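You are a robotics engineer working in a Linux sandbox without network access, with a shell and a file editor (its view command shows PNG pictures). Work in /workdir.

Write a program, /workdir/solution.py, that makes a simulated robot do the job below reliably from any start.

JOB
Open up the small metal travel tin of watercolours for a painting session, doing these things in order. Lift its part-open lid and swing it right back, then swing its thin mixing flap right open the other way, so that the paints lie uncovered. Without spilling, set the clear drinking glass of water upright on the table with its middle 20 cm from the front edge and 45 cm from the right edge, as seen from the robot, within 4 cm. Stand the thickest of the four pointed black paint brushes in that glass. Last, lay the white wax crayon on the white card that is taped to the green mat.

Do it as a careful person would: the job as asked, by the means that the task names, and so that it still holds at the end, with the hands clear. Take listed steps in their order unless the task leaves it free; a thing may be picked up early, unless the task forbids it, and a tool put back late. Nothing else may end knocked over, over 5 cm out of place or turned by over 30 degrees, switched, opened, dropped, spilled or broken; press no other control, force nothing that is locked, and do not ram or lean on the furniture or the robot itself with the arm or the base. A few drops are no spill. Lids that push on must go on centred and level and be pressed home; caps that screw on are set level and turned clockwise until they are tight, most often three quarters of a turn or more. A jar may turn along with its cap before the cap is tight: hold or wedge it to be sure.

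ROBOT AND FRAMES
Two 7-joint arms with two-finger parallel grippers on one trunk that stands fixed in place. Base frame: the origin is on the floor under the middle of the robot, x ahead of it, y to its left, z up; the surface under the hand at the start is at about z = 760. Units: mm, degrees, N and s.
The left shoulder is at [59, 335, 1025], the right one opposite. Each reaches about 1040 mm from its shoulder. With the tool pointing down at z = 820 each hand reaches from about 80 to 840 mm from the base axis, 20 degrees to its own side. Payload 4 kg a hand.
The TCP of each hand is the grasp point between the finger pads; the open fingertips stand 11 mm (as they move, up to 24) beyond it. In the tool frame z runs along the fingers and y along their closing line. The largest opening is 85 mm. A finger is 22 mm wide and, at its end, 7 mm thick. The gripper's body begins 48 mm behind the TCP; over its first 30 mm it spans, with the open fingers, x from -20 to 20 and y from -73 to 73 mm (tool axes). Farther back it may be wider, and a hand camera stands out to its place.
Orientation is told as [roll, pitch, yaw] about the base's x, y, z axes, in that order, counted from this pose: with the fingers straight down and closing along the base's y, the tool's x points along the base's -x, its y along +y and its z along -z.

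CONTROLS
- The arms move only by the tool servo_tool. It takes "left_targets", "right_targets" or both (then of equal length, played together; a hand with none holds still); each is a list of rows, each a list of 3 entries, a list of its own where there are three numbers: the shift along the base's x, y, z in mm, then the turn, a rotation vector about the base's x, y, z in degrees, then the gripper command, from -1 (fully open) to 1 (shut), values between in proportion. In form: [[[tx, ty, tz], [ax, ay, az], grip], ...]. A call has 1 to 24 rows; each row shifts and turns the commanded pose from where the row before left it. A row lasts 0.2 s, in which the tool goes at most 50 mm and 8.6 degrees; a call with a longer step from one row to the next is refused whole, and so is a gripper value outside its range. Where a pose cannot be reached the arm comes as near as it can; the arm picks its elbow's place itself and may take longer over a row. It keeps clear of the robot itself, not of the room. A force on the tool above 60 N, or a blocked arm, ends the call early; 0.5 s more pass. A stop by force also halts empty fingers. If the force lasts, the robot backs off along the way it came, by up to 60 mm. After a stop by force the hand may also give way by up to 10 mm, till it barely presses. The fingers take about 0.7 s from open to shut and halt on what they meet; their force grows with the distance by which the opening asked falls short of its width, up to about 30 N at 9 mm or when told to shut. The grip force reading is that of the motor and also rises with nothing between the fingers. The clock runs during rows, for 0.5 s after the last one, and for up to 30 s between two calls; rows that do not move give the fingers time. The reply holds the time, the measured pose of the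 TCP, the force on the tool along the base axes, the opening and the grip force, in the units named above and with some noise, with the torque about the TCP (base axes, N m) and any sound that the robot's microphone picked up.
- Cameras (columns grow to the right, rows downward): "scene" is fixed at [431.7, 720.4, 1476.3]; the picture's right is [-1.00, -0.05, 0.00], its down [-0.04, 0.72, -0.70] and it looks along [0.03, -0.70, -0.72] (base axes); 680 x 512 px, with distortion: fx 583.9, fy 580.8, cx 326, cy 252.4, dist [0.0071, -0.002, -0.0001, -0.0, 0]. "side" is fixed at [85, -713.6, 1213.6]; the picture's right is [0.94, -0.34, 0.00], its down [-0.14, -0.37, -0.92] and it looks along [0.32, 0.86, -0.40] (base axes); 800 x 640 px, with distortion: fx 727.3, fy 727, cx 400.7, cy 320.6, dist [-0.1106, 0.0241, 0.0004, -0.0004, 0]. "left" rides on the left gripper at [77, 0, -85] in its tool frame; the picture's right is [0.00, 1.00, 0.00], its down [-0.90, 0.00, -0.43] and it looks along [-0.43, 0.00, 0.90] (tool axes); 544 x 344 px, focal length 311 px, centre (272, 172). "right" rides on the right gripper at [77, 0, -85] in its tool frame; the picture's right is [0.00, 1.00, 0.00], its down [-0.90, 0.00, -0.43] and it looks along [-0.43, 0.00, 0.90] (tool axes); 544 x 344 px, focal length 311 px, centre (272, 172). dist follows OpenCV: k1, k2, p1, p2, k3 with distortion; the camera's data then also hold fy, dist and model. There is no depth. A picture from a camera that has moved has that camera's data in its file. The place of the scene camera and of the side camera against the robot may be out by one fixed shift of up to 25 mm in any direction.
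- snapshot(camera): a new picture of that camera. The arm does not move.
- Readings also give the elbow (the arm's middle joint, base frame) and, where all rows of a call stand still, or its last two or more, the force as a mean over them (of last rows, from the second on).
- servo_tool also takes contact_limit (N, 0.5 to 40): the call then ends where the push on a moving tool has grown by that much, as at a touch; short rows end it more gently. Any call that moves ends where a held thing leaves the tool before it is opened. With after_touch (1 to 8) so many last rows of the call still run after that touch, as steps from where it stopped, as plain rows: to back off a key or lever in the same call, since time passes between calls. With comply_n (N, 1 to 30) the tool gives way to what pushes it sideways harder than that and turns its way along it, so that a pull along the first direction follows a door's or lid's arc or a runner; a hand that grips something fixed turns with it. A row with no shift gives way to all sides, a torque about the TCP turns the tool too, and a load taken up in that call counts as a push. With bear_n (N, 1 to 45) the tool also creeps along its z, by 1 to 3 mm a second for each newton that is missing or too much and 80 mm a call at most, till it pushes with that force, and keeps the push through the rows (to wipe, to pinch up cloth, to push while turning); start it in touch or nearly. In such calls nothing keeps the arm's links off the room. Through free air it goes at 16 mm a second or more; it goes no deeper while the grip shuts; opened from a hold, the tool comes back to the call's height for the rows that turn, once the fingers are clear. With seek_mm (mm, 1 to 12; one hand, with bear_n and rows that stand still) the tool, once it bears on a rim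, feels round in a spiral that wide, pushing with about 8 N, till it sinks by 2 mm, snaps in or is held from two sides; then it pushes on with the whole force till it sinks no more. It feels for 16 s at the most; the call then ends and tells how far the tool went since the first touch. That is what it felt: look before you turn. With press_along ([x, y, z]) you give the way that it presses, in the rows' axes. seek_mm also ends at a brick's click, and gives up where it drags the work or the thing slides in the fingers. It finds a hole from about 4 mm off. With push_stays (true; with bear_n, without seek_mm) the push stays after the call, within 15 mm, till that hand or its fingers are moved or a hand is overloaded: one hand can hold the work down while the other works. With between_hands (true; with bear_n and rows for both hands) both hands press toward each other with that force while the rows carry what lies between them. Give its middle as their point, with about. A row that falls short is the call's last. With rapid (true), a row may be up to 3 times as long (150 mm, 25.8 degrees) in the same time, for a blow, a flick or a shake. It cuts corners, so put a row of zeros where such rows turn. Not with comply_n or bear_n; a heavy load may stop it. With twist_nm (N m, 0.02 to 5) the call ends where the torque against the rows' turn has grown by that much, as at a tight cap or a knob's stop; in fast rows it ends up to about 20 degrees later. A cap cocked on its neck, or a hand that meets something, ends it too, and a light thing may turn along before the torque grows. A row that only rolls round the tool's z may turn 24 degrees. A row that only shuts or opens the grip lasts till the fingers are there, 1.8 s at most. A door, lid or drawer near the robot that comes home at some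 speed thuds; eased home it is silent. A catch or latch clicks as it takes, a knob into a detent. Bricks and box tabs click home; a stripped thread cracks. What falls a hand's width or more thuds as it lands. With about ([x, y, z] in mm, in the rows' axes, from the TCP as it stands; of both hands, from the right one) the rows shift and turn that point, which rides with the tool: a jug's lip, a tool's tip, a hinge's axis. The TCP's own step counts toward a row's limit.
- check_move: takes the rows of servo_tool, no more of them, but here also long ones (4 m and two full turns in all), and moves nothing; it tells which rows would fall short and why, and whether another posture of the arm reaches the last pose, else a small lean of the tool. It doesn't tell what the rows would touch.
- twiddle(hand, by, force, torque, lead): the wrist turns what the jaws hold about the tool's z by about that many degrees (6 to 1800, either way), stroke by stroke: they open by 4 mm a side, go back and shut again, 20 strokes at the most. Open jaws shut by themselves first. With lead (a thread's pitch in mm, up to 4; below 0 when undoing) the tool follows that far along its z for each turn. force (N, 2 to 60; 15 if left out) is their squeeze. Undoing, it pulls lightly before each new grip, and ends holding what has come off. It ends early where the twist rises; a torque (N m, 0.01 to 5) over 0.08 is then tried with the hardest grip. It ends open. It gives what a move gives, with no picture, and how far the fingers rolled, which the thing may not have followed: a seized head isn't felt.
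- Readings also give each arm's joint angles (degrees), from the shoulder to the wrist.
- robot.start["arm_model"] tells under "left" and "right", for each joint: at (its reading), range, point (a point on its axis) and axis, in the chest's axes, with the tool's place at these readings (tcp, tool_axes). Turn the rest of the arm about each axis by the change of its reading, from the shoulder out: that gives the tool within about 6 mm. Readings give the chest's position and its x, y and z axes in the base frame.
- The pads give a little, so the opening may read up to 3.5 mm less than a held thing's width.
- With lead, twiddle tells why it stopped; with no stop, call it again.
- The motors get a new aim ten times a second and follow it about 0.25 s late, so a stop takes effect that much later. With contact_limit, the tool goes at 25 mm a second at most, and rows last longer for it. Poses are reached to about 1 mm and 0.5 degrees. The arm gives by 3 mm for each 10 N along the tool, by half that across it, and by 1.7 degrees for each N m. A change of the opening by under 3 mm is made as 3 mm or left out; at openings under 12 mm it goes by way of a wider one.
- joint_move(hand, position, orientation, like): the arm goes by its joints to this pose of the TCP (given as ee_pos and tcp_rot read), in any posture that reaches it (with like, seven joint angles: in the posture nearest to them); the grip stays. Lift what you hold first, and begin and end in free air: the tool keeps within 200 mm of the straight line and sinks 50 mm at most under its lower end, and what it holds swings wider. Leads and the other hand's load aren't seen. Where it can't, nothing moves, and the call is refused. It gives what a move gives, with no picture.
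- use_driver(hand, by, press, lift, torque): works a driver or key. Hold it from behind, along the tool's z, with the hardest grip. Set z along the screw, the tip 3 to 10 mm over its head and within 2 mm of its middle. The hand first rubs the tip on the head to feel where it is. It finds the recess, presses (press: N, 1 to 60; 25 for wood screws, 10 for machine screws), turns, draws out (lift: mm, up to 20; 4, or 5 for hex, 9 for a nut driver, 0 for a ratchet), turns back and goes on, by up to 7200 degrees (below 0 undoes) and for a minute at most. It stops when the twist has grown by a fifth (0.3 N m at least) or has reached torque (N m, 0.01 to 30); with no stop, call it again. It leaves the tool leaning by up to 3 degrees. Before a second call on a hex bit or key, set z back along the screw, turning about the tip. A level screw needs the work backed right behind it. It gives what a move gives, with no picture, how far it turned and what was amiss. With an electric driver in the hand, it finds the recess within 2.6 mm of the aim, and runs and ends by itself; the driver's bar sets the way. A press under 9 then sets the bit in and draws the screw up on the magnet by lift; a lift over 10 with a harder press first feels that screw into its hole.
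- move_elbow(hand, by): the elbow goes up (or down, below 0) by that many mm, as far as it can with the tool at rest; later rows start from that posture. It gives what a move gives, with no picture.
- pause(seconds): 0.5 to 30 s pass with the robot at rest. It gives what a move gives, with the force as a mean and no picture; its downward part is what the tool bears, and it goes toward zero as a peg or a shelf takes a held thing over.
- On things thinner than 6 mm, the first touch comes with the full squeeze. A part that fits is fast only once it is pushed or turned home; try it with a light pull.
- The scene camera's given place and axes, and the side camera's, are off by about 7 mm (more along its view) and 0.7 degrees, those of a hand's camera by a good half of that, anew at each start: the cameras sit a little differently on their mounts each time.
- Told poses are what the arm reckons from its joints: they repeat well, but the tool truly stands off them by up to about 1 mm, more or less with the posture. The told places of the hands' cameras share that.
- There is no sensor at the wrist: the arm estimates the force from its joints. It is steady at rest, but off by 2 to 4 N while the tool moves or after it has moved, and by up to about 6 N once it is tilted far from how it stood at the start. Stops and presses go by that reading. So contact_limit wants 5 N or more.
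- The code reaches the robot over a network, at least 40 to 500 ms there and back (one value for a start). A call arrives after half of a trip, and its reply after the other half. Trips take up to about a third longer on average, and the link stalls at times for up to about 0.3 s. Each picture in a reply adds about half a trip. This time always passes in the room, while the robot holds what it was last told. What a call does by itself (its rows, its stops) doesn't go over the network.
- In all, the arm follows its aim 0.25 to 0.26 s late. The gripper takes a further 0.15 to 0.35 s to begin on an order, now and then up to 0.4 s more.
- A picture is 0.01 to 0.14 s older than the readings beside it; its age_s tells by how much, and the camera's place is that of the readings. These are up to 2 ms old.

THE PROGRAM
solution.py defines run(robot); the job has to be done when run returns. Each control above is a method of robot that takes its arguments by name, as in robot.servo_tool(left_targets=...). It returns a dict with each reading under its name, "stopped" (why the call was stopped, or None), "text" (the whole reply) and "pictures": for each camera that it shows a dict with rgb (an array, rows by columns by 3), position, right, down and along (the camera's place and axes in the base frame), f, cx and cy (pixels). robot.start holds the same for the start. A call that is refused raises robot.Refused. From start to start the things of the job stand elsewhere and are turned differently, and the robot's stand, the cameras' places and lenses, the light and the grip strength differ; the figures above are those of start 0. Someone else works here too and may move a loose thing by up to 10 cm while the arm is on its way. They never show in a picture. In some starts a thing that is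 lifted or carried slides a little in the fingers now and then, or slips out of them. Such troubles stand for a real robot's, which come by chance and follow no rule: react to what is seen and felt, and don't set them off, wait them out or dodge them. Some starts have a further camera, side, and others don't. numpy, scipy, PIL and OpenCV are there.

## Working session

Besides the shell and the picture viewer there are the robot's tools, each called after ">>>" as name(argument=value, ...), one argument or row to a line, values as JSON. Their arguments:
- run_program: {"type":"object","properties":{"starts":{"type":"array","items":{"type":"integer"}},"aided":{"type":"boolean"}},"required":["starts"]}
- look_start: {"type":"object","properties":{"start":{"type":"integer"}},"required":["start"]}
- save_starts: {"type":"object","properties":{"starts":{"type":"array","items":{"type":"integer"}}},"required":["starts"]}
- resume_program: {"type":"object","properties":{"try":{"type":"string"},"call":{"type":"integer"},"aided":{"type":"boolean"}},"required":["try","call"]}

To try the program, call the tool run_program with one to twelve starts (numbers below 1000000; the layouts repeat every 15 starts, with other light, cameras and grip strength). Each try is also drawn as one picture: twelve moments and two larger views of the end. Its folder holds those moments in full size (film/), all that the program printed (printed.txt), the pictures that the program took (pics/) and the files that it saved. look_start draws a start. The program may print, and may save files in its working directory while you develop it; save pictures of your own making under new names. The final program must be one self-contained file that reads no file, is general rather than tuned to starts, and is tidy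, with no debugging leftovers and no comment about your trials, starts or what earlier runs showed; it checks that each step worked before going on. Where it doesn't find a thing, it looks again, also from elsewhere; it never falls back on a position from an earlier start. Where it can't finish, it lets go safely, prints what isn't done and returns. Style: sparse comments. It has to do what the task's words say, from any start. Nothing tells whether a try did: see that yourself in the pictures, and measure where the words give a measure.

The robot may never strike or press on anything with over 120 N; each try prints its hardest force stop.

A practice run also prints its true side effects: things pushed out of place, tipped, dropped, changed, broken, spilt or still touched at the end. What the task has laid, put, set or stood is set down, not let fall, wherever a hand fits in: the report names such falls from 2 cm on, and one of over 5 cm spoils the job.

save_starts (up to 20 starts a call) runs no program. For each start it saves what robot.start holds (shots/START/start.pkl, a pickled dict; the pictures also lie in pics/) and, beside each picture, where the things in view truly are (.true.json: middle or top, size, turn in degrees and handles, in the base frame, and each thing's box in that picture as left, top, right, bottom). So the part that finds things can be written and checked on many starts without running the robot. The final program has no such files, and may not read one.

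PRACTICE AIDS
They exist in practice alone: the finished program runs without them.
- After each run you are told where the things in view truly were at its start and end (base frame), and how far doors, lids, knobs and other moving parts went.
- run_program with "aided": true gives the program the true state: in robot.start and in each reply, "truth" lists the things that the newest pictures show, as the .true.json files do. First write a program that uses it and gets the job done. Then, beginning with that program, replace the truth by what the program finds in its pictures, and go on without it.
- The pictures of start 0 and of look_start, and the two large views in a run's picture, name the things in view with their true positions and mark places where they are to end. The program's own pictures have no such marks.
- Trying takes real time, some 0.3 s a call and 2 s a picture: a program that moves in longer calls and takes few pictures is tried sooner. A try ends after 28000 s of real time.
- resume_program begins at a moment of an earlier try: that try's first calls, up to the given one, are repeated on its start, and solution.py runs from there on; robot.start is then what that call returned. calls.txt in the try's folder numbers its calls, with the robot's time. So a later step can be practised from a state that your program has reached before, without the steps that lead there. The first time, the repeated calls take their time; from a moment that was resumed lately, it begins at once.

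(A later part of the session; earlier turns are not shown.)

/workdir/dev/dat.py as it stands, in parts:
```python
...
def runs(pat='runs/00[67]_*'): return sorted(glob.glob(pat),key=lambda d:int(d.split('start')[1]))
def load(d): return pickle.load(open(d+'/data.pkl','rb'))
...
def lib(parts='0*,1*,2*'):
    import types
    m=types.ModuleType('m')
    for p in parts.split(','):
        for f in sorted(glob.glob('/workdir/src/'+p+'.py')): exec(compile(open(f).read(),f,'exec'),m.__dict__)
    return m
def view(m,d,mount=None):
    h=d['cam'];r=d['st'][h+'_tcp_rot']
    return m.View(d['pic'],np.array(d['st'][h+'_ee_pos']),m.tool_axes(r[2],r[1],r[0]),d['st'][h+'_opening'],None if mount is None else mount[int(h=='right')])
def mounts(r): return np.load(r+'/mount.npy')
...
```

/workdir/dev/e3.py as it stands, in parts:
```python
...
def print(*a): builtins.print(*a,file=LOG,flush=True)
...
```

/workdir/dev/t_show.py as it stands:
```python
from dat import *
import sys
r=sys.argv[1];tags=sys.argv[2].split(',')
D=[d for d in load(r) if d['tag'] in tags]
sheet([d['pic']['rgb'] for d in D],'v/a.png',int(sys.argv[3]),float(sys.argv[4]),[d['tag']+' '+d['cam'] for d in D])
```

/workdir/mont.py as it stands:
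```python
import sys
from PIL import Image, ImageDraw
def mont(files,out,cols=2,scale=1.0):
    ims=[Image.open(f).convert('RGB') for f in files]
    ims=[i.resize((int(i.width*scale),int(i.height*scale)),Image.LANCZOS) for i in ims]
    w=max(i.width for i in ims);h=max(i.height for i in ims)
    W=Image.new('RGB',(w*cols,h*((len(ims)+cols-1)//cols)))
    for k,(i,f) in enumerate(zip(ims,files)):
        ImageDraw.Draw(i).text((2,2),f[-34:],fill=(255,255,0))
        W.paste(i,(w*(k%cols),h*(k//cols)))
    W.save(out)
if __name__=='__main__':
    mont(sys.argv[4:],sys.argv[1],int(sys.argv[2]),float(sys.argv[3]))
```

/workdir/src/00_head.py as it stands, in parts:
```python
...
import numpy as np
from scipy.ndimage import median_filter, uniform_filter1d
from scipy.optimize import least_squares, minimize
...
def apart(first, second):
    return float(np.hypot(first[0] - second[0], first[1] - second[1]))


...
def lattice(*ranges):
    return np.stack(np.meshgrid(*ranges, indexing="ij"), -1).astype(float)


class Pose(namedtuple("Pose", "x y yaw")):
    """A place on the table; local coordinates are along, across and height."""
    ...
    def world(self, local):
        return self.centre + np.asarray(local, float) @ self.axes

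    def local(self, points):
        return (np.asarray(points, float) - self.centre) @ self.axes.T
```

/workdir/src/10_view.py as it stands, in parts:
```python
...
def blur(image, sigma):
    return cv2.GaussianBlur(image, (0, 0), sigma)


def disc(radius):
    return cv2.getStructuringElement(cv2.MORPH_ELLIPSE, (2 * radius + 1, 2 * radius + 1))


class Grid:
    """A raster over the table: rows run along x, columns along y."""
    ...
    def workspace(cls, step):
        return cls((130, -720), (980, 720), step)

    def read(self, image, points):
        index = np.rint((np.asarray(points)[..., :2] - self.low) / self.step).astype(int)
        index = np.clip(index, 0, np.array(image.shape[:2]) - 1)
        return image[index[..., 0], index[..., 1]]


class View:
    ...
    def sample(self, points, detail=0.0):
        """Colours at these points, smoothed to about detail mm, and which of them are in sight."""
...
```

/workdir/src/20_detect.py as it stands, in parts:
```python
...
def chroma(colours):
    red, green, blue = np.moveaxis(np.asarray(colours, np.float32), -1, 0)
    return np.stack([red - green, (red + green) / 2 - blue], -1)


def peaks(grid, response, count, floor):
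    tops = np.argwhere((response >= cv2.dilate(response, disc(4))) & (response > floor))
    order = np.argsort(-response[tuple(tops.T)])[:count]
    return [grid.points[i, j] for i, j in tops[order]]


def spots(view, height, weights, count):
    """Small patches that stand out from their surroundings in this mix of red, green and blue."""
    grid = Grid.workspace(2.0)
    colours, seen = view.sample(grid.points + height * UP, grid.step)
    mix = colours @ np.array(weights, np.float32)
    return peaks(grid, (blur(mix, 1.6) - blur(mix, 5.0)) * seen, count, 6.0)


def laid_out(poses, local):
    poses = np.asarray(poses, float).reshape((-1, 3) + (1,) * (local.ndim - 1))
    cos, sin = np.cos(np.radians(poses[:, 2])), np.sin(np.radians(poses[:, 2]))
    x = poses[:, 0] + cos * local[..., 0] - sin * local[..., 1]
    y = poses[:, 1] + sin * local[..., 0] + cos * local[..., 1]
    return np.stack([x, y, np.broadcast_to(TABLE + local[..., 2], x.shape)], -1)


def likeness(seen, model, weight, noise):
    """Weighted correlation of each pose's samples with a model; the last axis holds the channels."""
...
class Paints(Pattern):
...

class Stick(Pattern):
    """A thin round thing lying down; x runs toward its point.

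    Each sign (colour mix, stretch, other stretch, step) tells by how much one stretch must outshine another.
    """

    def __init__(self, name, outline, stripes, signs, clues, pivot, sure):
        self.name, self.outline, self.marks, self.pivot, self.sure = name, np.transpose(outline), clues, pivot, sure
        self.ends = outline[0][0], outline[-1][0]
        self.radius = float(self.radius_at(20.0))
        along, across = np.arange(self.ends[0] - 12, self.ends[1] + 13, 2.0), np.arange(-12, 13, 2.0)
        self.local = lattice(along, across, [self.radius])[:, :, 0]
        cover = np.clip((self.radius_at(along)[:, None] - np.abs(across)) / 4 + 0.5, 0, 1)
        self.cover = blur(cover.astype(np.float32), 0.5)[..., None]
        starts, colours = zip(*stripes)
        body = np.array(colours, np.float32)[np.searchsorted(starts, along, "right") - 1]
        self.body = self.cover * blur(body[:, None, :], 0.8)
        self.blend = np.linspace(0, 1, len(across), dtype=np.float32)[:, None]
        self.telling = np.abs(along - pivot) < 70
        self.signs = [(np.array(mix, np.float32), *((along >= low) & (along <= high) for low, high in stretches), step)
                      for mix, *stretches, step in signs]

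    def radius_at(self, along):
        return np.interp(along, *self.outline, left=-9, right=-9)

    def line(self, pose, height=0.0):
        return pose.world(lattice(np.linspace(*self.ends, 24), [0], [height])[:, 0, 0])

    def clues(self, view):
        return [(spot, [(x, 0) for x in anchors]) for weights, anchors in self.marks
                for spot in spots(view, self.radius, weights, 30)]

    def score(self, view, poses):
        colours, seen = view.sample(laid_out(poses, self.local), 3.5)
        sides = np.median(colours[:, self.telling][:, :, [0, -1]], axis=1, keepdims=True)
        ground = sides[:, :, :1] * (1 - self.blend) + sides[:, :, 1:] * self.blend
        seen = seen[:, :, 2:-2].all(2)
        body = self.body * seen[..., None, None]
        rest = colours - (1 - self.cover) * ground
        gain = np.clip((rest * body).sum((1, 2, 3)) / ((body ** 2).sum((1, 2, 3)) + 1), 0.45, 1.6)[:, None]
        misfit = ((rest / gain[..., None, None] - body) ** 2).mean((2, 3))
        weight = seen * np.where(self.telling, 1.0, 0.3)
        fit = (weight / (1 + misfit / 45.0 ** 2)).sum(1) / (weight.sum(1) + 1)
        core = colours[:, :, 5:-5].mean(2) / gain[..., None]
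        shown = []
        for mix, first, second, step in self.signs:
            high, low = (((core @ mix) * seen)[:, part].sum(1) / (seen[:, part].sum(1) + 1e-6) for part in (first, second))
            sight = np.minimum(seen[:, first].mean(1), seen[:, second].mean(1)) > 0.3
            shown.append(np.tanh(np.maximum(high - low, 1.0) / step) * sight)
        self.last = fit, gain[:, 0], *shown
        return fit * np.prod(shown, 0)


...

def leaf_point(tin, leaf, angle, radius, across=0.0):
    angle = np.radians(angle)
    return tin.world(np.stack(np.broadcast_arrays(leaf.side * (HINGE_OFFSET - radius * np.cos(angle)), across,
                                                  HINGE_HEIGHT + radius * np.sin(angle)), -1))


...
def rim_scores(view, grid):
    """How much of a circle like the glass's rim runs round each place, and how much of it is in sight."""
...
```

View /workdir/v/a.png

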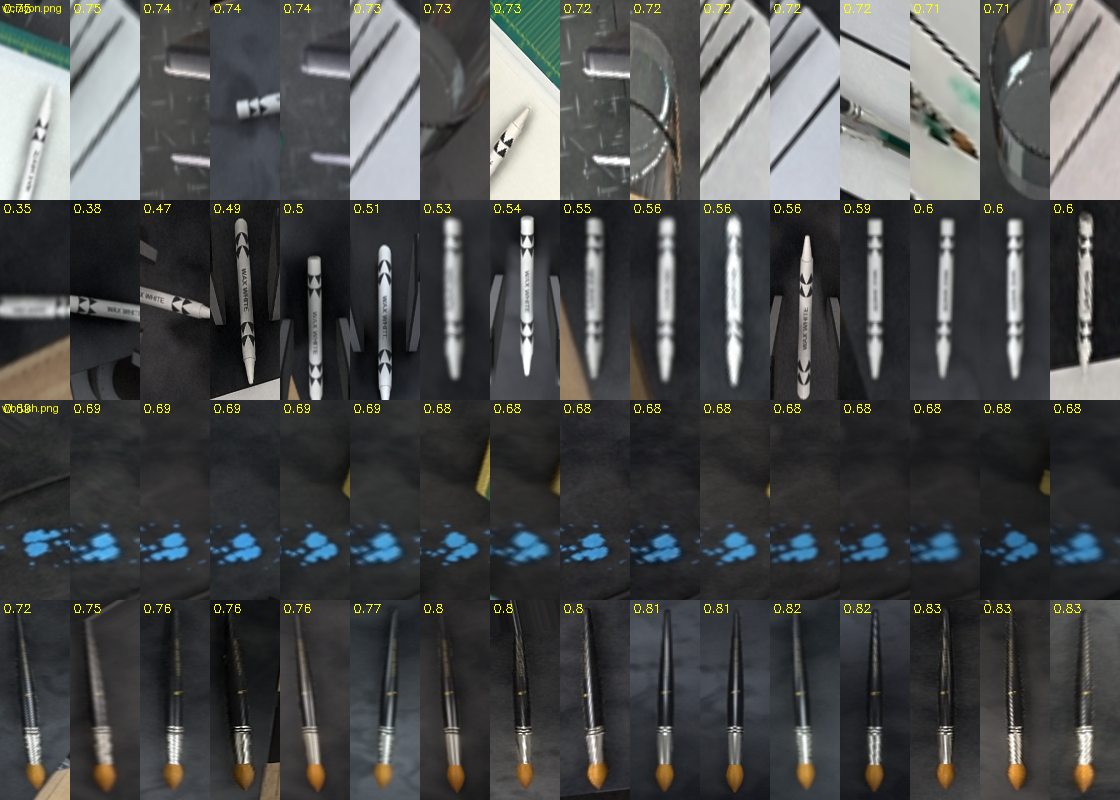

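```bash
cd /workdir && python - <<'E'
s=open('src/20_detect.py').read()
a=s.index('class Stick(');b=s.index('def leaf_point')
new='''class Stick(Pattern):
    """A thin round thing lying down; x runs toward its point. Each part is a stretch and the colour mix it shows in."""

    def __init__(self, name, outline, stripes, parts, clues, pivot, sure):
        self.name, self.outline, self.marks, self.pivot, self.sure = name, np.transpose(outline), clues, pivot, sure
        self.ends = outline[0][0], outline[-1][0]
        self.radius = float(self.radius_at(20.0))
        along, across = np.arange(self.ends[0] - 15, self.ends[1] + 16, 2.0), np.arange(-12, 13, 2.0)
        self.local = lattice(along, across, [self.radius])[:, :, 0]
        cover = np.clip((self.radius_at(along)[:, None] - np.abs(across)) / 4 + 0.5, 0, 1).astype(np.float32)
        starts, colours = zip(*stripes)
        body = np.array(colours, np.float32)[np.searchsorted(starts, along, "right") - 1]
        self.body = cover[..., None] * blur(body[:, None, :], 0.7)
        self.bare = ((1 - cover) * (1 - 0.7 * blur(cover, 1.5)))[..., None]
        self.blend = np.linspace(0, 1, len(across), dtype=np.float32)[:, None]
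        self.parts = [((along >= low) & (along <= high), np.array(mix, np.float32).reshape(3, -1))
                      for low, high, mix in parts]

    def radius_at(self, along):
        return np.interp(along, *self.outline, left=-9, right=-9)

    def line(self, pose, height=0.0):
        return pose.world(lattice(np.linspace(*self.ends, 24), [0], [height])[:, 0, 0])

    def clues(self, view):
        return [(spot, [(x, 0) for x in anchors]) for weights, anchors in self.marks
                for spot in spots(view, self.radius, weights, 30)]

    def shares(self, view, poses):
        """For each part, the share of its contrast to the ground that the thing explains."""
        colours, seen = view.sample(laid_out(poses, self.local), 3.0)
        sides = median_filter(colours[:, :, [0, -1]], (1, 21, 1, 1), mode="nearest")
        ground = sides[:, :, :1] * (1 - self.blend) + sides[:, :, 1:] * self.blend
        seen = seen[:, :, 3:-3].all(2)
        shares = []
        for rows, mix in self.parts:
            weight = seen[:, rows, None, None]
            rest = (colours[:, rows] - self.bare[rows] * ground[:, rows]) @ mix * weight
            body = self.body[rows] @ mix * weight
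            gain = np.clip((rest * body).sum((1, 2, 3)) / ((body ** 2).sum((1, 2, 3)) + 1), 0.4, 1.6)
            misfit = ((rest - gain[:, None, None, None] * body) ** 2).mean((1, 2, 3))
            contrast = (((colours[:, rows] - ground[:, rows]) @ mix * weight) ** 2).mean((1, 2, 3))
            shares.append((contrast - misfit) / (contrast + 5.0) * np.minimum(1.0, 2.0 * weight.mean((1, 2, 3))))
        self.last = shares
        return np.maximum(shares, 0.0)

    def score(self, view, poses):
        shares = self.shares(view, poses)
        return 0.7 * shares.min(0) + 0.3 * shares.mean(0)


WAX, PRINT = (210, 210, 205), (135, 135, 132)
GREY, ORANGE, COLOUR = np.array([0.3, 0.4, 0.3]), np.array([1.0, 0.0, -1.0]), np.eye(3)
TIN = Paints()
BRUSH = Stick("brush", [(-113, 1.7), (-30, 5.4), (30, 5.5), (78, 4.6), (91, 6.0), (100, 4.5), (112, 0.5)],
              [(-200, (48, 48, 49)), (30, (115, 112, 105)), (39, (150, 147, 139)), (78, (180, 122, 44)),
               (100, (150, 100, 45))],
              parts=[(-113, 80, COLOUR), (56, 127, ORANGE)], clues=[(ORANGE, [89])], pivot=78, sure=0.5)
CRAYON = Stick("crayon", [(-45, 4.2), (30, 4.2), (44, 1.5)],
               [(-200, WAX), (-38, PRINT), (-26, WAX), (10, PRINT), (22, WAX)],
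               parts=[(-60, -24, COLOUR), (-24, 8, COLOUR), (8, 60, COLOUR)],
               clues=[(GREY, [-20, -8, 4, 28]), (-GREY, [-32, 16])], pivot=-8, sure=0.5)


'''
open('src/20_detect.py','w').write(s[:a]+new+s[b:])
E
(python dev/t_det.py crayon > /tmp/c.txt 2>&1 &  python dev/t_det.py brush > /tmp/b.txt 2>&1;  wait); cat /tmp/c.txt /tmp/b.txt; python mont.py v/a.png 1 1 v/crayon.png v/brush.png
```

```text
MISS runs/007_start4 crayon_laid left 1.0 0.7124875009059906
MISS runs/007_start5 crayon_laid left 1.0 0.7067959189414977
MISS runs/007_start6 crayon_laid left 0.82 0.7227679371833802
MISS runs/007_start13 crayon_laid left 0.82 0.7217670195981076
MISS runs/007_start14 crayon_laid left 0.83 0.7184925436973572
A 11 score [0.86 0.89 0.91 0.93] mean [-0.12  0.53  0.4 ] max [3.12 1.63 1.  ] vis of worst [1.   0.86 0.92 0.87] med [0.91 0.95 0.92]
B 10 score [0.88 0.88 0.9  0.94] mean [0.29 0.79 0.14] max [4.6 3.1 0.6] vis of worst [1.   0.87 0.91 0.9 ] med [0.89 0.94 0.92]
C 10 score [0.86 0.88 0.92 0.93] mean [0.11 0.92 0.16] max [4.   2.89 0.8 ] vis of worst [1.   0.89 0.91 0.85] med [0.91 0.96 0.93]
crayon1020 11 score [0.89 0.92 0.93 0.94] mean [-0.31  0.65  0.2 ] max [1.96 1.52 0.6 ] vis of worst [1.   0.88 0.96 0.93] med [0.92 0.97 0.94]
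crayon900 11 score [0.87 0.92 0.93 0.94] mean [-0.54  0.62  0.25] max [2.55 1.4  0.8 ] vis of worst [1.   0.86 0.93 0.92] med [0.92 0.98 0.94]
crayon810 11 score [0.88 0.89 0.91 0.93] mean [-1.59  0.48  0.05] max [4.38 1.21 1.  ] vis of worst [1.   0.87 0.9  0.87] med [0.9  0.96 0.92]
crayon786 11 score [0.85 0.88 0.9  0.91] mean [-2.25  0.39  0.18] max [6.03 1.26 0.8 ] vis of worst [1.   0.85 0.84 0.86] med [0.89 0.95 0.91]
crayon_laid 2 score [0.77 0.93 0.93 0.93] mean [-1.22  1.03 -0.2 ] max [1.57 2.78 0.4 ] vis of worst [1.   0.76 0.77 0.82] med [0.84 0.88 0.88]
D 3 score [0.86 0.88 0.88 0.88] mean [ 0.53  1.34 -0.07] max [1.95 2.32 0.4 ] vis of worst [0.99 0.84 0.96 0.89] med [0.87 0.96 0.89]
brush_top 1 score [0.91 0.91 0.91 0.91] mean [-0.57 -0.77  0.4 ] max [0.57 0.77 0.4 ] vis of worst [0.99 0.9  0.97 0.94] med [0.9  0.97 0.94]
(0.94, 'start12', 'B', 'left', [587.0, 376.0, 181.0], 179, [0.94, 0.95, 0.93], 168)
(0.93, 'start14', 'A', 'left', [812.0, 531.0, 172.0], 467, [0.95, 0.95, 0.93], 205)
(0.93, '_start3', 'B', 'left', [855.0, 475.0, 172.0], 436, [0.93, 0.98, 0.93], 24)
(0.91, 'start12', 'D', 'left', [808.0, 522.0, 172.0], 439, [0.89, 0.98, 0.96], 172)
(0.91, '_start5', 'D', 'left', [844.0, 485.0, 352.0], 502, [0.94, 0.96, 0.9], 67)
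3.258197972268769
A 14 score [0.81 0.82 0.92 0.94] mean [1.68 0.03 0.04] max [5.08 2.72 1.4 ] vis of worst [0.88 0.78 0.97] med [0.91 0.94]
B 4 score [0.85 0.85 0.89 0.92] mean [ 2.69 -0.8  -0.1 ] max [4.48 2.47 0.4 ] vis of worst [1.   0.83 0.96] med [0.85 0.96]
D 1 score [0.84 0.84 0.84 0.84] mean [ 3.16 -4.31  0.2 ] max [3.16 4.31 0.2 ] vis of worst [0.94 0.83 0.95] med [0.83 0.95]
brush1000 11 score [0.74 0.78 0.92 0.93] mean [ 1.15 -0.34  0.04] max [1.87 3.01 0.6 ] vis of worst [1.   0.7  0.97] med [0.91 0.97]
brush900 11 score [0.71 0.87 0.91 0.95] mean [ 0.57 -0.5   0.11] max [1.34 2.81 0.6 ] vis of worst [1.   0.67 0.98] med [0.89 0.98]
C 12 score [0.72 0.79 0.88 0.94] mean [2.5  0.04 0.1 ] max [5.02 5.35 1.4 ] vis of worst [1.   0.69 0.9 ] med [0.85 0.95]
(0.82, 'start14', 'D', 'right', [828.0, 84.0, 64.0], 525, [0.85, 0.82], 168)
(0.75, 'start13', 'D', 'right', [826.0, 25.0, 63.0], 430, [0.86, 0.73], 153)
(0.72, '_start9', 'D', 'left', [591.0, -65.0, 76.0], 286, [0.77, 0.71], 103)
(0.72, '_start3', 'D', 'left', [653.0, -116.0, 81.0], 382, [0.72, 0.72], 25)
(0.71, '_start5', 'D', 'right', [703.0, -111.0, 81.0], 330, [0.73, 0.71], 56)
1.7852943593805486
```

View /workdir/v/a.png

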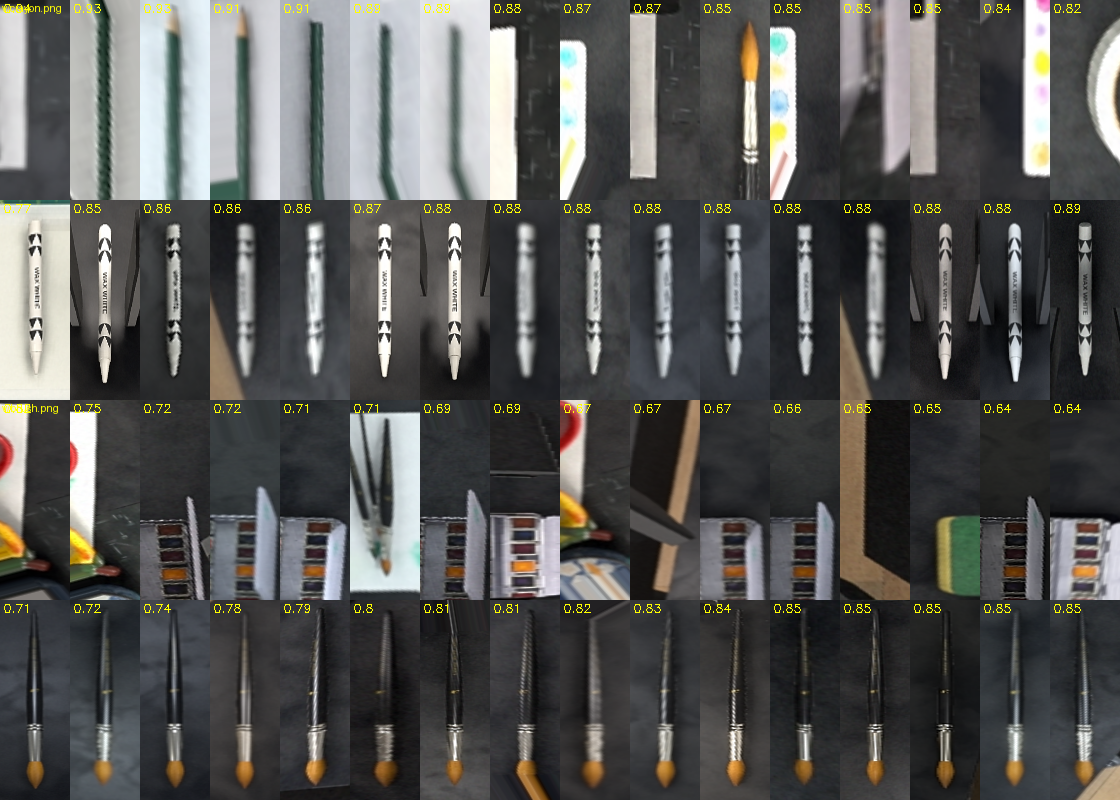

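```bash
cd /workdir && python - <<'E'
s=open('src/20_detect.py').read()
a=s.index('class Stick(');b=s.index('def leaf_point')
new='''class Stick(Pattern):
    """A thin round thing lying down; x runs toward its point.

    Its parts are stretches with the colour mix that they show in; along the marked stretch the stripes must match.
    """

    def __init__(self, name, outline, stripes, parts, marked, alike, clues):
        self.name, self.outline, self.alike, self.marks = name, np.transpose(outline), alike, clues
        self.ends = outline[0][0], outline[-1][0]
        self.radius, self.pivot = float(self.radius_at(20.0)), float(np.mean(marked))
        along, across = np.arange(self.ends[0] - 15, self.ends[1] + 16, 2.0), np.arange(-12, 13, 2.0)
        self.local = lattice(along, across, [self.radius])[:, :, 0]
        cover = np.clip((self.radius_at(along)[:, None] - np.abs(across)) / 4 + 0.5, 0, 1).astype(np.float32)
        starts, colours = zip(*stripes)
        body = np.array(colours, np.float32)[np.searchsorted(starts, along, "right") - 1]
        self.body = cover[..., None] * blur(body[:, None, :], 0.7)
        self.bare = ((1 - cover) * (1 - 0.7 * blur(cover, 1.5)))[..., None]
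        self.side = (across > 0).astype(int)
        self.parts = [((along >= low) & (along <= high), np.float32(mix).reshape(3, -1)) for low, high, mix in parts]
        self.marked = (along >= marked[0]) & (along <= marked[1])

    def radius_at(self, along):
        return np.interp(along, *self.outline, left=-9, right=-9)

    def line(self, pose, height=0.0):
        return pose.world(lattice(np.linspace(*self.ends, 24), [0], [height])[:, 0, 0])

    def clues(self, view):
        return [(spot, [(x, 0) for x in anchors]) for weights, anchors in self.marks
                for spot in spots(view, self.radius, weights, 30)]

    def shares(self, view, poses):
        """For each part, the share of its contrast to the ground that the thing explains; and how fitting it looks."""
        colours, seen = view.sample(laid_out(poses, self.local), 3.0)
        sides = median_filter(colours[:, ::3, [0, -1]], (1, 7, 1, 1), mode="nearest")
        ground = sides[:, np.arange(colours.shape[1]) // 3][:, :, self.side]
        seen = seen[:, :, 3:-3].all(2)
        shares = []
        for rows, mix in self.parts:
            weight, around = seen[:, rows, None, None], ground[:, rows]
            rest = mixed(colours[:, rows] - self.bare[rows] * around, mix) * weight
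            body = mixed(self.body[rows], mix) * weight
            gain = np.clip((rest * body).sum((1, 2, 3)) / ((body ** 2).sum((1, 2, 3)) + 1),
                           np.maximum(0.4, around.mean((1, 2, 3)) / 230), 1.6)
            misfit = ((rest - gain[:, None, None, None] * body) ** 2).mean((1, 2, 3))
            contrast = ((mixed(colours[:, rows] - around, mix) * weight) ** 2).mean((1, 2, 3))
            shares.append((contrast - misfit) / (contrast + 5.0) * np.minimum(1.0, 2.0 * weight.mean((1, 2, 3))))
        left, right = np.moveaxis(ground[:, self.marked][:, :, [0, -1]].mean(-1), -1, 0)
        lopsided = (np.abs(left - right) / (left + right + 30)).mean(1)
        stripes = likeness(self.stripes(colours), self.stripes(self.body[None]), seen & self.marked, 6.0)
        self.last = *shares, stripes, lopsided
        return np.maximum(shares, 0.0), np.interp(stripes, self.alike, (0.2, 1.0)) * (1 - 0.5 * lopsided)

    @staticmethod
    def stripes(colours):
        core = gaussian_filter1d(colours[:, :, 5:-5].mean(2), 1.2, axis=1)
        return np.concatenate([core.mean(-1, keepdims=True), chroma(core)], -1)

    def score(self, view, poses):
        shares, fitting = self.shares(view, poses)
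        return (0.7 * shares.min(0) + 0.3 * shares.mean(0)) * fitting


WAX, PRINT = (210, 210, 205), (135, 135, 132)
GREY, ORANGE, COLOUR = np.array([0.3, 0.4, 0.3]), np.array([1.0, 0.0, -1.0]), np.eye(3)
TIN = Paints()
BRUSH = Stick("brush", [(-113, 1.7), (-30, 5.4), (30, 5.5), (78, 4.6), (91, 6.0), (100, 4.5), (112, 0.5)],
              [(-200, (48, 48, 49)), (30, (115, 112, 105)), (39, (150, 147, 139)), (78, (180, 122, 44)),
               (100, (150, 100, 45))],
              parts=[(-113, 80, COLOUR), (56, 127, ORANGE)], marked=(0, 104), alike=(0.6, 0.92), clues=[(ORANGE, [89])])
CRAYON = Stick("crayon", [(-45, 4.2), (30, 4.2), (44, 1.5)],
               [(-200, WAX), (-38, PRINT), (-26, WAX), (10, PRINT), (22, WAX)],
               parts=[(-60, -24, COLOUR), (-24, 8, COLOUR), (8, 60, COLOUR)], marked=(-41, 31), alike=(0.2, 0.68),
               clues=[(GREY, [-20, -8, 4, 28]), (-GREY, [-32, 16])])


'''
s=s[:a]+new+s[b:]
s=s.replace('''def peaks(''','''def mixed(colours, mix):
    return (colours.reshape(-1, 3) @ mix).reshape(colours.shape[:-1] + (-1,))


def peaks(''')
open('src/20_detect.py','w').write(s)
h=open('src/00_head.py').read()
h=h.replace("import median_filter, uniform_filter1d","import gaussian_filter1d, median_filter")
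open('src/00_head.py','w').write(h)
E
(python dev/t_det.py crayon > /tmp/c.txt 2>&1 &  python dev/t_det.py brush > /tmp/b.txt 2>&1;  wait); cat /tmp/c.txt /tmp/b.txt; python mont.py v/a.png 1 1 v/crayon.png v/brush.png
```

```text
MISS runs/007_start6 crayon_laid left 0.82 0.7233851957468673
MISS runs/007_start13 crayon_laid left 0.82 0.7134721243708809
A 11 score [0.74 0.83 0.89 0.91] mean [0.3  0.43 0.27] max [3.75 1.67 1.  ] vis of worst [1.   0.75 0.84 0.75 0.68 0.05] med [0.89 0.95 0.91 0.7  0.03]
B 10 score [0.79 0.81 0.88 0.93] mean [0.53 0.91 0.16] max [4.4  2.94 1.  ] vis of worst [1.   0.79 0.87 0.83 0.68 0.03] med [0.89 0.94 0.91 0.7  0.03]
C 10 score [0.8  0.84 0.91 0.91] mean [0.41 0.9  0.04] max [4.4  2.76 1.  ] vis of worst [1.   0.82 0.9  0.81 0.69 0.04] med [0.91 0.96 0.92 0.7  0.04]
crayon1020 11 score [0.82 0.84 0.89 0.92] mean [ 0.12  0.56 -0.13] max [2.02 1.73 2.  ] vis of worst [1.   0.84 0.96 0.85 0.69 0.08] med [0.91 0.97 0.92 0.69 0.04]
crayon900 11 score [0.84 0.86 0.9  0.93] mean [-0.43  0.58  0.16] max [2.55 1.4  0.6 ] vis of worst [1.   0.9  0.99 0.83 0.82 0.05] med [0.92 0.98 0.93 0.76 0.05]
crayon810 11 score [0.41 0.43 0.68 0.88] mean [ -0.83  -0.47 -15.55] max [ 19.4   11.12 179.6 ] vis of worst [1.   0.37 0.95 0.5  0.65 0.02] med [0.78 0.94 0.76 0.68 0.07]
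crayon786 11 score [0.32 0.38 0.51 0.77] mean [  2.16   0.31 -31.78] max [ 20.34   1.44 180.  ] vis of worst [0.98 0.35 0.84 0.63 0.54 0.07] med [0.53 0.9  0.63 0.67 0.07]
crayon_laid 5 score [0.49 0.51 0.7  0.91] mean [-5.02 -0.26 -0.2 ] max [ 10.33   2.63 179.8 ] vis of worst [1.   0.66 0.77 0.44 0.71 0.03] med [0.7  0.75 0.73 0.78 0.03]
D 3 score [0.85 0.86 0.86 0.86] mean [ 0.54  1.37 -0.07] max [2.   2.41 0.4 ] vis of worst [0.99 0.84 0.95 0.89 0.71 0.02] med [0.87 0.95 0.89 0.71 0.04]
brush_top 1 score [0.88 0.88 0.88 0.88] mean [-0.36 -0.45  0.4 ] max [0.36 0.45 0.4 ] vis of worst [0.99 0.89 0.97 0.95 0.85 0.05] med [0.89 0.97 0.95 0.85 0.05]
(0.62, 'start10', 'B', 'right', [543.0, -311.0, 11.0], 529, [0.88, 0.81, 0.82, 0.68, 0.49], 162)
(0.6, 'start13', 'A', 'right', [560.0, -322.0, 53.0], 511, [0.8, 0.81, 0.79, 0.69, 0.49], 200)
(0.6, '_start8', 'A', 'right', [549.0, -236.0, 73.0], 691, [0.84, 0.82, 0.81, 0.7, 0.53], 114)
(0.59, 'start13', 'B', 'right', [560.0, -322.0, 54.0], 510, [0.89, 0.73, 0.83, 0.67, 0.42], 203)
(0.59, 'start12', 'D', 'left', [706.0, 423.0, 14.0], 307, [0.61, 0.72, 0.61, 0.68, 0.11], 187)
2.691945273948438
A 14 score [0.72 0.78 0.89 0.92] mean [ 1.75  0.42 -0.36] max [5.22 3.29 4.4 ] vis of worst [0.88 0.76 0.81 0.98 0.14] med [0.92 0.94 0.96 0.06]
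B 4 score [0.83 0.84 0.88 0.91] mean [ 2.56 -0.83 -0.15] max [4.67 2.12 0.6 ] vis of worst [1.   0.83 0.96 0.96 0.05] med [0.85 0.96 0.97 0.03]
D 1 score [0.78 0.78 0.78 0.78] mean [ 3.31 -4.53  0.4 ] max [3.31 4.53 0.4 ] vis of worst [0.94 0.82 0.95 0.97 0.15] med [0.82 0.95 0.97 0.15]
brush1000 11 score [0.73 0.74 0.9  0.93] mean [ 1.18 -0.38  0.05] max [2.07 2.88 1.  ] vis of worst [1.   0.7  0.97 0.95 0.02] med [0.91 0.97 0.97 0.03]
brush900 11 score [0.71 0.83 0.89 0.93] mean [ 0.46 -0.38  0.09] max [1.47 2.41 1.  ] vis of worst [1.   0.67 0.98 0.95 0.03] med [0.9  0.98 0.98 0.04]
C 12 score [0.72 0.74 0.83 0.93] mean [2.56 0.09 0.05] max [5.08 4.68 1.4 ] vis of worst [1.   0.71 0.87 0.95 0.05] med [0.85 0.94 0.95 0.06]
(0.53, 'start14', 'B', 'right', [323.0, -420.0, 130.0], 500, [0.78, 0.66, 0.87, 0.19], 163)
(0.53, 'start13', 'D', 'right', [744.0, -64.0, 151.0], 353, [0.79, 0.7, 0.83, 0.08], 153)
(0.51, '_start3', 'D', 'right', [815.0, 5.0, 53.0], 437, [0.74, 0.68, 0.93, 0.5], 26)
(0.49, 'start14', 'C', 'right', [251.0, -70.0, 79.0], 157, [0.75, 0.75, 0.82, 0.23], 166)
(0.49, 'start13', 'A', 'left', [863.0, 144.0, 279.0], 490, [0.6, 0.61, 0.89, 0.24], 143)
1.1061647706780553
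```

View /workdir/v/a.png

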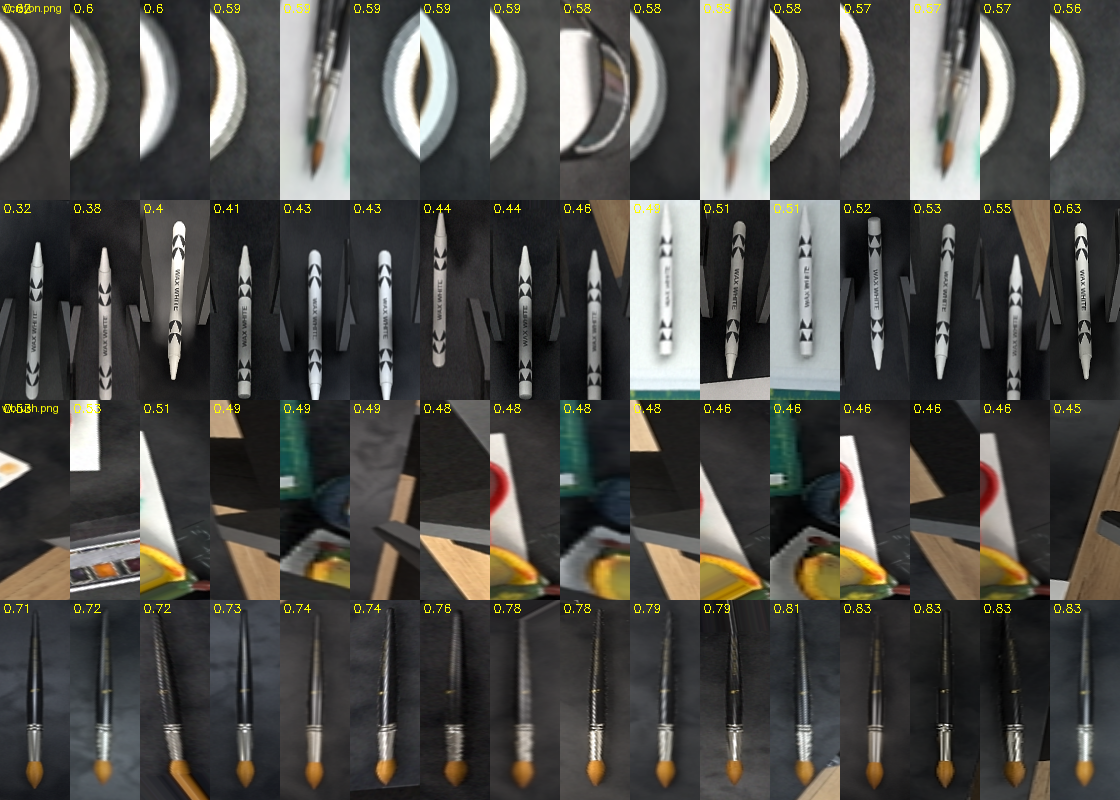

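```bash
cd /workdir && cat > dev/t_prof.py <<'E'
from dat import *
m=lib();P=[]
for r in runs():
    for d in load(r):
        if d['tag'] not in ('B','C','crayon1020','crayon900') or d['cam']!='left': continue
        v=view(m,d,mounts(r));t=d['truth']['white wax crayon'];p=m.Pose(*t['centre'][:2],t['yaw'])
        c,s=v.sample(m.laid_out([p],m.CRAYON.local),3.)
        if s.mean()<1: continue
        c=c[0].mean(-1);g=np.median(c[:,[0,-1]]);q=(c-g).sum(1);P.append(q/np.percentile(q,90))
P=np.array(P)
for a,mu,sd in zip(m.CRAYON.local[:,0,0],P.mean(0),P.std(0)): print(int(a),round(mu,2),round(sd,2),end=' | ')
E
python dev/t_prof.py
```

```text
-60 0.05 0.15 | -58 0.05 0.15 | -56 0.05 0.15 | -54 0.04 0.15 | -52 0.04 0.14 | -50 0.05 0.15 | -48 0.15 0.24 | -46 0.44 0.37 | -44 0.78 0.31 | -42 0.92 0.23 | -40 0.86 0.19 | -38 0.69 0.21 | -36 0.56 0.16 | -34 0.6 0.19 | -32 0.67 0.18 | -30 0.59 0.17 | -28 0.56 0.16 | -26 0.73 0.23 | -24 0.89 0.21 | -22 0.96 0.2 | -20 0.95 0.18 | -18 0.9 0.17 | -16 0.86 0.17 | -14 0.86 0.17 | -12 0.87 0.17 | -10 0.88 0.17 | -8 0.88 0.17 | -6 0.86 0.17 | -4 0.85 0.17 | -2 0.85 0.17 | 0 0.86 0.17 | 2 0.87 0.17 | 4 0.9 0.18 | 6 0.94 0.19 | 8 0.93 0.2 | 10 0.76 0.26 | 12 0.57 0.22 | 14 0.59 0.16 | 16 0.69 0.18 | 18 0.6 0.24 | 20 0.54 0.17 | 22 0.67 0.19 | 24 0.85 0.21 | 26 0.94 0.21 | 28 0.94 0.21 | 30 0.87 0.21 | 32 0.77 0.2 | 34 0.68 0.19 | 36 0.6 0.19 | 38 0.53 0.19 | 40 0.46 0.21 | 42 0.36 0.25 | 44 0.2 0.31 | 46 0.13 0.36 | 48 0.14 0.42 | 50 0.15 0.44 | 52 0.16 0.44 | 54 0.16 0.45 | 56 0.15 0.46 | 58 0.15 0.47 | 
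```

```bash
cd /workdir && python - <<'E'
s=open('src/20_detect.py').read()
s=s.replace('''    @staticmethod
    def stripes(colours):
        core = gaussian_filter1d(colours[:, :, 5:-5].mean(2), 1.2, axis=1)
''','''    def stripes(self, colours):
        core = colours[:, self.marked, 4:-4].mean(2)
        core = gaussian_filter1d(core, 1.2, axis=1) - gaussian_filter1d(core, core.shape[1] / 5, axis=1)
''')
s=s.replace("seen & self.marked, 6.0)","seen[:, self.marked], 3.0)")
s=s.replace("alike=(0.2, 0.68)","alike=(0.3, 0.75)")
open('src/20_detect.py','w').write(s)
E
(python dev/t_det.py crayon > /tmp/c.txt 2>&1 &  python dev/t_det.py brush > /tmp/b.txt 2>&1;  wait); cat /tmp/c.txt /tmp/b.txt; python dev/t_show.py runs/007_start4 glass1000,glass930,glass875,glass_held,glass_set,brush_top,tin_hi,tin_lid,tin_open 3 0.8
```

```text
MISS runs/007_start6 crayon_laid left 0.82 0.7233851957468673
MISS runs/007_start13 crayon_laid left 0.82 0.7134721243708809
A 11 score [0.83 0.85 0.89 0.91] mean [0.02 0.53 0.27] max [4.12 1.67 0.6 ] vis of worst [1.   0.84 0.96 0.83 0.88 0.03] med [0.91 0.95 0.92 0.83 0.03]
B 10 score [0.83 0.83 0.89 0.93] mean [0.25 0.78 0.14] max [4.4  2.94 0.6 ] vis of worst [1.   0.88 0.91 0.85 0.8  0.07] med [0.89 0.94 0.91 0.84 0.03]
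C 10 score [0.81 0.84 0.91 0.91] mean [0.21 0.9  0.12] max [4.  2.8 0.8] vis of worst [1.   0.88 0.91 0.82 0.75 0.04] med [0.91 0.96 0.92 0.85 0.04]
crayon1020 11 score [0.84 0.88 0.91 0.92] mean [-0.21  0.62  0.16] max [2.02 1.73 0.6 ] vis of worst [1.   0.9  0.97 0.84 0.89 0.06] med [0.92 0.97 0.93 0.84 0.03]
crayon900 11 score [0.84 0.86 0.9  0.93] mean [-0.43  0.58  0.16] max [2.55 1.4  0.6 ] vis of worst [1.   0.9  0.99 0.83 0.93 0.05] med [0.92 0.98 0.93 0.84 0.05]
crayon810 11 score [0.3  0.59 0.84 0.91] mean [  0.16   0.52 -16.18] max [ 11.21   1.16 180.  ] vis of worst [1.   0.39 0.95 0.5  0.56 0.02] med [0.87 0.95 0.92 0.76 0.06]
crayon786 11 score [0.4  0.42 0.69 0.89] mean [-4.56  0.43  0.31] max [17.73  1.22  1.4 ] vis of worst [0.98 0.36 0.89 0.47 0.73 0.07] med [0.84 0.94 0.91 0.73 0.07]
crayon_laid 5 score [0.49 0.52 0.7  0.91] mean [-4.97 -0.39 -0.32] max [ 10.12   2.63 179.8 ] vis of worst [1.   0.66 0.77 0.44 0.77 0.03] med [0.7  0.75 0.73 0.82 0.02]
D 3 score [0.85 0.86 0.86 0.86] mean [ 0.54  1.37 -0.07] max [2.   2.41 0.4 ] vis of worst [0.99 0.84 0.95 0.89 0.86 0.02] med [0.87 0.95 0.89 0.86 0.04]
brush_top 1 score [0.88 0.88 0.88 0.88] mean [-0.36 -0.45  0.4 ] max [0.36 0.45 0.4 ] vis of worst [0.99 0.89 0.97 0.95 0.88 0.05] med [0.89 0.97 0.95 0.88 0.05]
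(0.59, 'start12', 'D', 'left', [706.0, 422.0, 13.0], 307, [0.61, 0.73, 0.62, 0.76, 0.12], 184)
(0.58, 'start10', 'B', 'right', [504.0, -326.0, 60.0], 526, [0.87, 0.71, 0.81, 0.75, 0.42], 161)
(0.58, '_start9', 'C', 'right', [391.0, -168.0, 265.0], 597, [0.85, 0.71, 0.71, 0.76, 0.39], 141)
(0.57, 'start13', 'B', 'right', [541.0, -365.0, 102.0], 549, [0.88, 0.73, 0.8, 0.74, 0.44], 200)
(0.57, '_start3', 'A', 'left', [747.0, 377.0, 16.0], 306, [0.61, 0.8, 0.64, 0.78, 0.2], 24)
2.4407295111453893
A 14 score [0.72 0.78 0.89 0.92] mean [ 1.75  0.42 -0.36] max [5.22 3.29 4.4 ] vis of worst [0.88 0.76 0.81 0.96 0.14] med [0.92 0.94 0.95 0.06]
B 4 score [0.83 0.84 0.88 0.91] mean [ 2.56 -0.83 -0.15] max [4.67 2.12 0.6 ] vis of worst [1.   0.83 0.96 0.98 0.05] med [0.85 0.96 0.97 0.03]
D 1 score [0.78 0.78 0.78 0.78] mean [ 3.31 -4.53  0.4 ] max [3.31 4.53 0.4 ] vis of worst [0.94 0.82 0.95 0.96 0.15] med [0.82 0.95 0.96 0.15]
brush1000 11 score [0.73 0.75 0.9  0.93] mean [ 1.22 -0.34  0.02] max [2.07 2.88 0.6 ] vis of worst [1.   0.7  0.97 0.93 0.02] med [0.91 0.97 0.98 0.03]
brush900 11 score [0.71 0.83 0.89 0.93] mean [ 0.48 -0.32  0.05] max [1.47 2.41 0.6 ] vis of worst [1.   0.67 0.98 0.95 0.03] med [0.9  0.98 0.97 0.04]
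C 12 score [0.72 0.73 0.83 0.93] mean [2.55 0.07 0.05] max [5.08 4.68 1.4 ] vis of worst [1.   0.71 0.87 0.97 0.05] med [0.85 0.94 0.96 0.06]
(0.61, '_start8', 'C', 'left', [237.0, 380.0, 71.0], 322, [0.9, 0.73, 0.87, 0.17], 85)
(0.53, 'start13', 'C', 'right', [239.0, -374.0, 289.0], 401, [0.85, 0.61, 0.89, 0.2], 151)
(0.51, 'start14', 'C', 'left', [234.0, 366.0, 70.0], 295, [0.81, 0.68, 0.85, 0.26], 165)
(0.5, '_start3', 'C', 'right', [249.0, -79.0, 77.0], 311, [0.73, 0.81, 0.81, 0.18], 24)
(0.47, 'start14', 'C', 'right', [231.0, -64.0, 67.0], 160, [0.54, 0.63, 0.88, 0.13], 166)
1.5033517691714704
```

View /workdir/v/a.png

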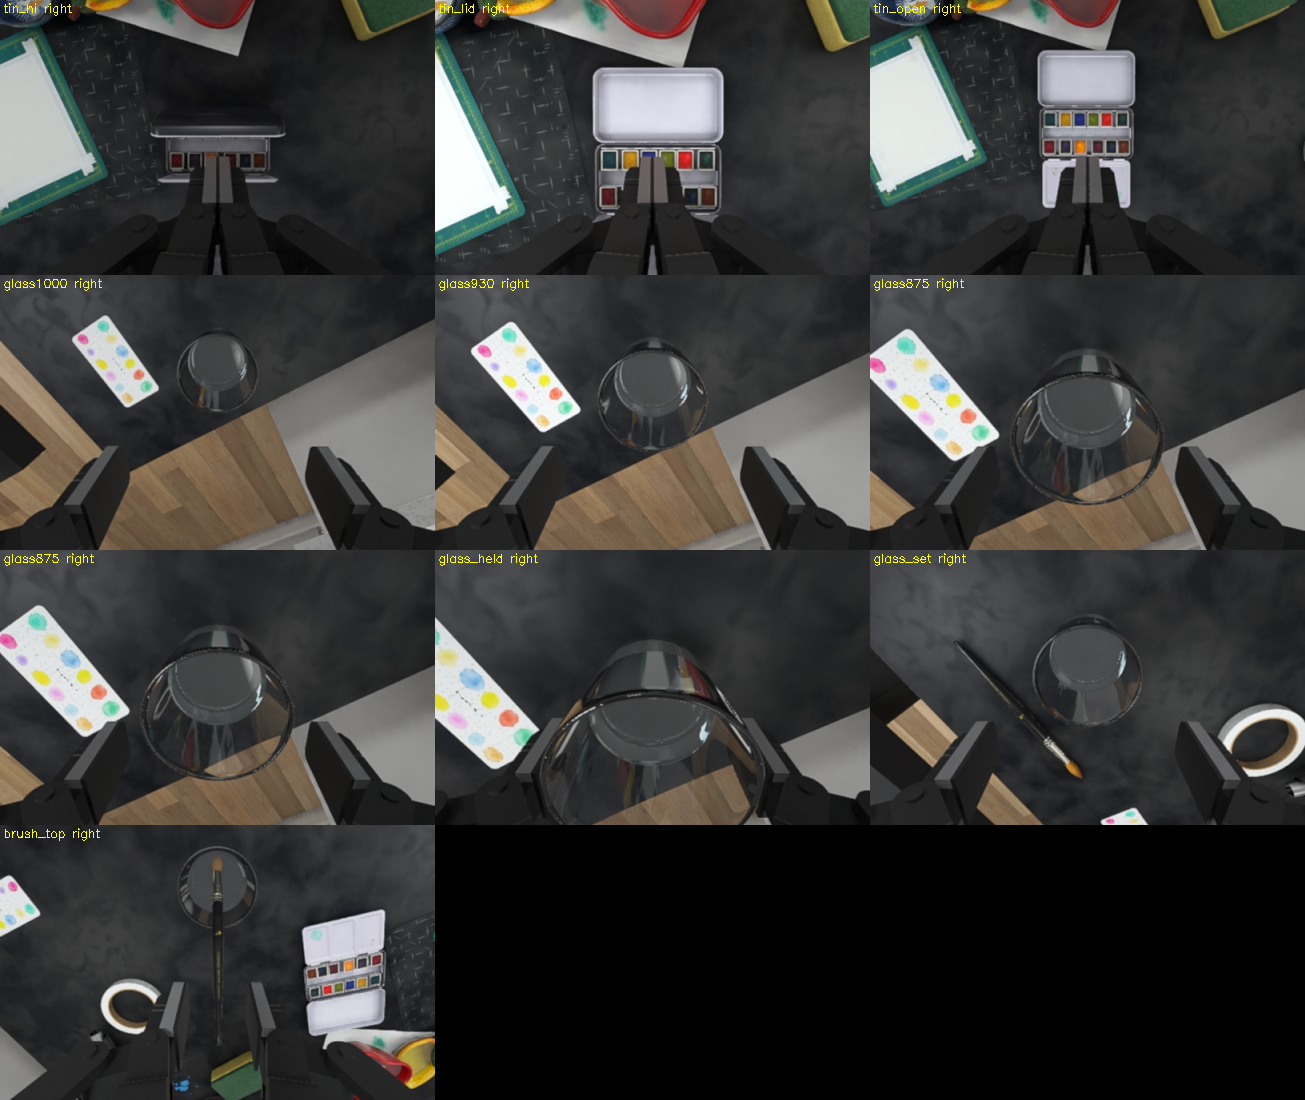

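```bash
cd /workdir && cat > dev/t_glass.py <<'E'
from dat import *
import time,collections
m=lib();T=collections.defaultdict(list);ims=[]
for r in runs():
    D=load(r);t0=time.time()
    G=m.Grid.workspace(1.5);S=[];W=[]
    for d in D:
        if d['tag'] not in 'ABCD': continue
        s,w=m.rim_scores(view(m,d,mounts(r)),G);S.append(cv2.dilate(s,m.disc(1)));W.append(w)
    g=np.array(D[0]['truth']['brush glass']['centre']);S=np.array(S);W=np.array(W)
    tot=S.sum(0)/np.sqrt(W.sum(0)+1)
    near=np.linalg.norm(G.points[...,:2]-g[:2],axis=-1)
    p=G.points[near<15][tot[near<15].argmax()];f=G.points[near>15][tot[near>15].argmax()]
    print(r[-7:],'true %.2f'%tot[near<15].max(),(p-g)[:2],'false %.2f'%tot[near>15].max(),f[:2],'d',int(m.apart(f,g)),'each',np.array([G.read(s,p) for s in S]),'worstfalse',S[:,near>15].max().round(2),'%.1fs'%(time.time()-t0))
    for d in D:
        if not (d['tag'].startswith('glass') or d['tag']=='brush_top'): continue
        g=np.array(d['truth']['brush glass']['centre']);v=view(m,d,mounts(r))
        if g[2]>808: continue
        G=m.Grid.around(g,170,1.0);s,w=m.rim_scores(v,G);near=np.linalg.norm(G.points[...,:2]-g[:2],axis=-1)
        p=G.points[near<8][s[near<8].argmax()]
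        T[d['tag']].append([s[near<8].max(),s[near>8].max(),*((p-g)@v.tool[1])[:2],G.read(w,p)])
for t,a in T.items():
    a=np.array(a);print(t,'true',a[:,0].min().round(2),np.median(a[:,0]).round(2),'false',a[:,1].max().round(2),'mean',a[:,2:4].mean(0),'max',abs(a[:,2:4]).max(0),'seen',a[:,4].min().round(2))
E
python dev/t_glass.py
```

```text
_start1 true 0.66 [-3.  1.] false 0.36 [716.5  94.5] d 182 each [ 0.42  0.27  0.    0.   -0.    0.06  0.2   0.21] worstfalse 0.58 1.6s
_start3 true 0.97 [ 1.  -3.5] false 0.32 [607.  -13.5] d 288 each [ 0.    0.64 -0.    0.46  0.    0.67  0.    0.27] worstfalse 0.58 1.5s
_start4 true 0.58 [ 2.5 -1. ] false 0.32 [ 743.5 -300. ] d 246 each [0.   0.29 0.   0.52 0.   0.   0.   0.16] worstfalse 0.61 1.5s
_start5 true 0.94 [-0.5 -1. ] false 0.31 [ 394. -189.] d 138 each [0.   0.45 0.   0.55 0.   0.43 0.   0.6 ] worstfalse 0.59 1.6s
_start6 true 0.82 [ 0.5 -1. ] false 0.44 [815.5 193.5] d 630 each [0.   0.56 0.   0.54 0.   0.54 0.   0.  ] worstfalse 0.61 1.6s
_start8 true 0.94 [1. 0.] false 0.37 [659.5  97.5] d 221 each [0.58 0.26 0.   0.25 0.   0.3  0.15 0.47] worstfalse 0.55 1.5s
_start9 true 0.89 [-1.  -0.5] false 0.41 [817.  193.5] d 556 each [0.   0.51 0.   0.67 0.   0.59 0.   0.  ] worstfalse 0.65 1.6s
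start10 true 0.56 [-2. -2.] false 0.39 [ 536.5 -318. ] d 176 each [0.   0.37 0.   0.45 0.   0.12 0.   0.  ] worstfalse 0.62 1.6s
start12 true 0.82 [2.  0.5] false 0.42 [817.  193.5] d 539 each [0.28 0.58 0.   0.32 0.04 0.37 0.   0.  ] worstfalse 0.63 1.6s
start13 true 0.93 [-1.  0.] false 0.32 [608.5 -10.5] d 345 each [-0.    0.65  0.    0.7   0.    0.51  0.    0.  ] worstfalse 0.51 1.6s
start14 true 1.11 [0. 0.] false 0.33 [ 701.5 -295.5] d 278 each [0.47 0.43 0.   0.37 0.   0.44 0.17 0.67] worstfalse 0.57 1.6s
glass1000 true 0.62 0.68 false 0.61 mean [-0.86 -0.32] max [2.05 1.57] seen 1.0
glass930 true 0.56 0.6 false 0.52 mean [-1.34 -0.68] max [2.6  1.73] seen 1.0
glass875 true 0.55 0.6 false 0.35 mean [-1.35 -1.05] max [2.73 2.61] seen 1.0
glass_held true 0.11 0.15 false 0.19 mean [-0.7  -1.12] max [1.87 1.99] seen 0.2
glass_set true 0.56 0.6 false 0.41 mean [-1.25 -0.46] max [2.73 1.73] seen 1.0
brush_top true 0.56 0.63 false 0.54 mean [-1.58 -0.9 ] max [2.97 1.32] seen 1.0
glass_carry true 0.34 0.34 false 0.24 mean [-1.16 -1.73] max [1.16 1.73] seen 0.66
```

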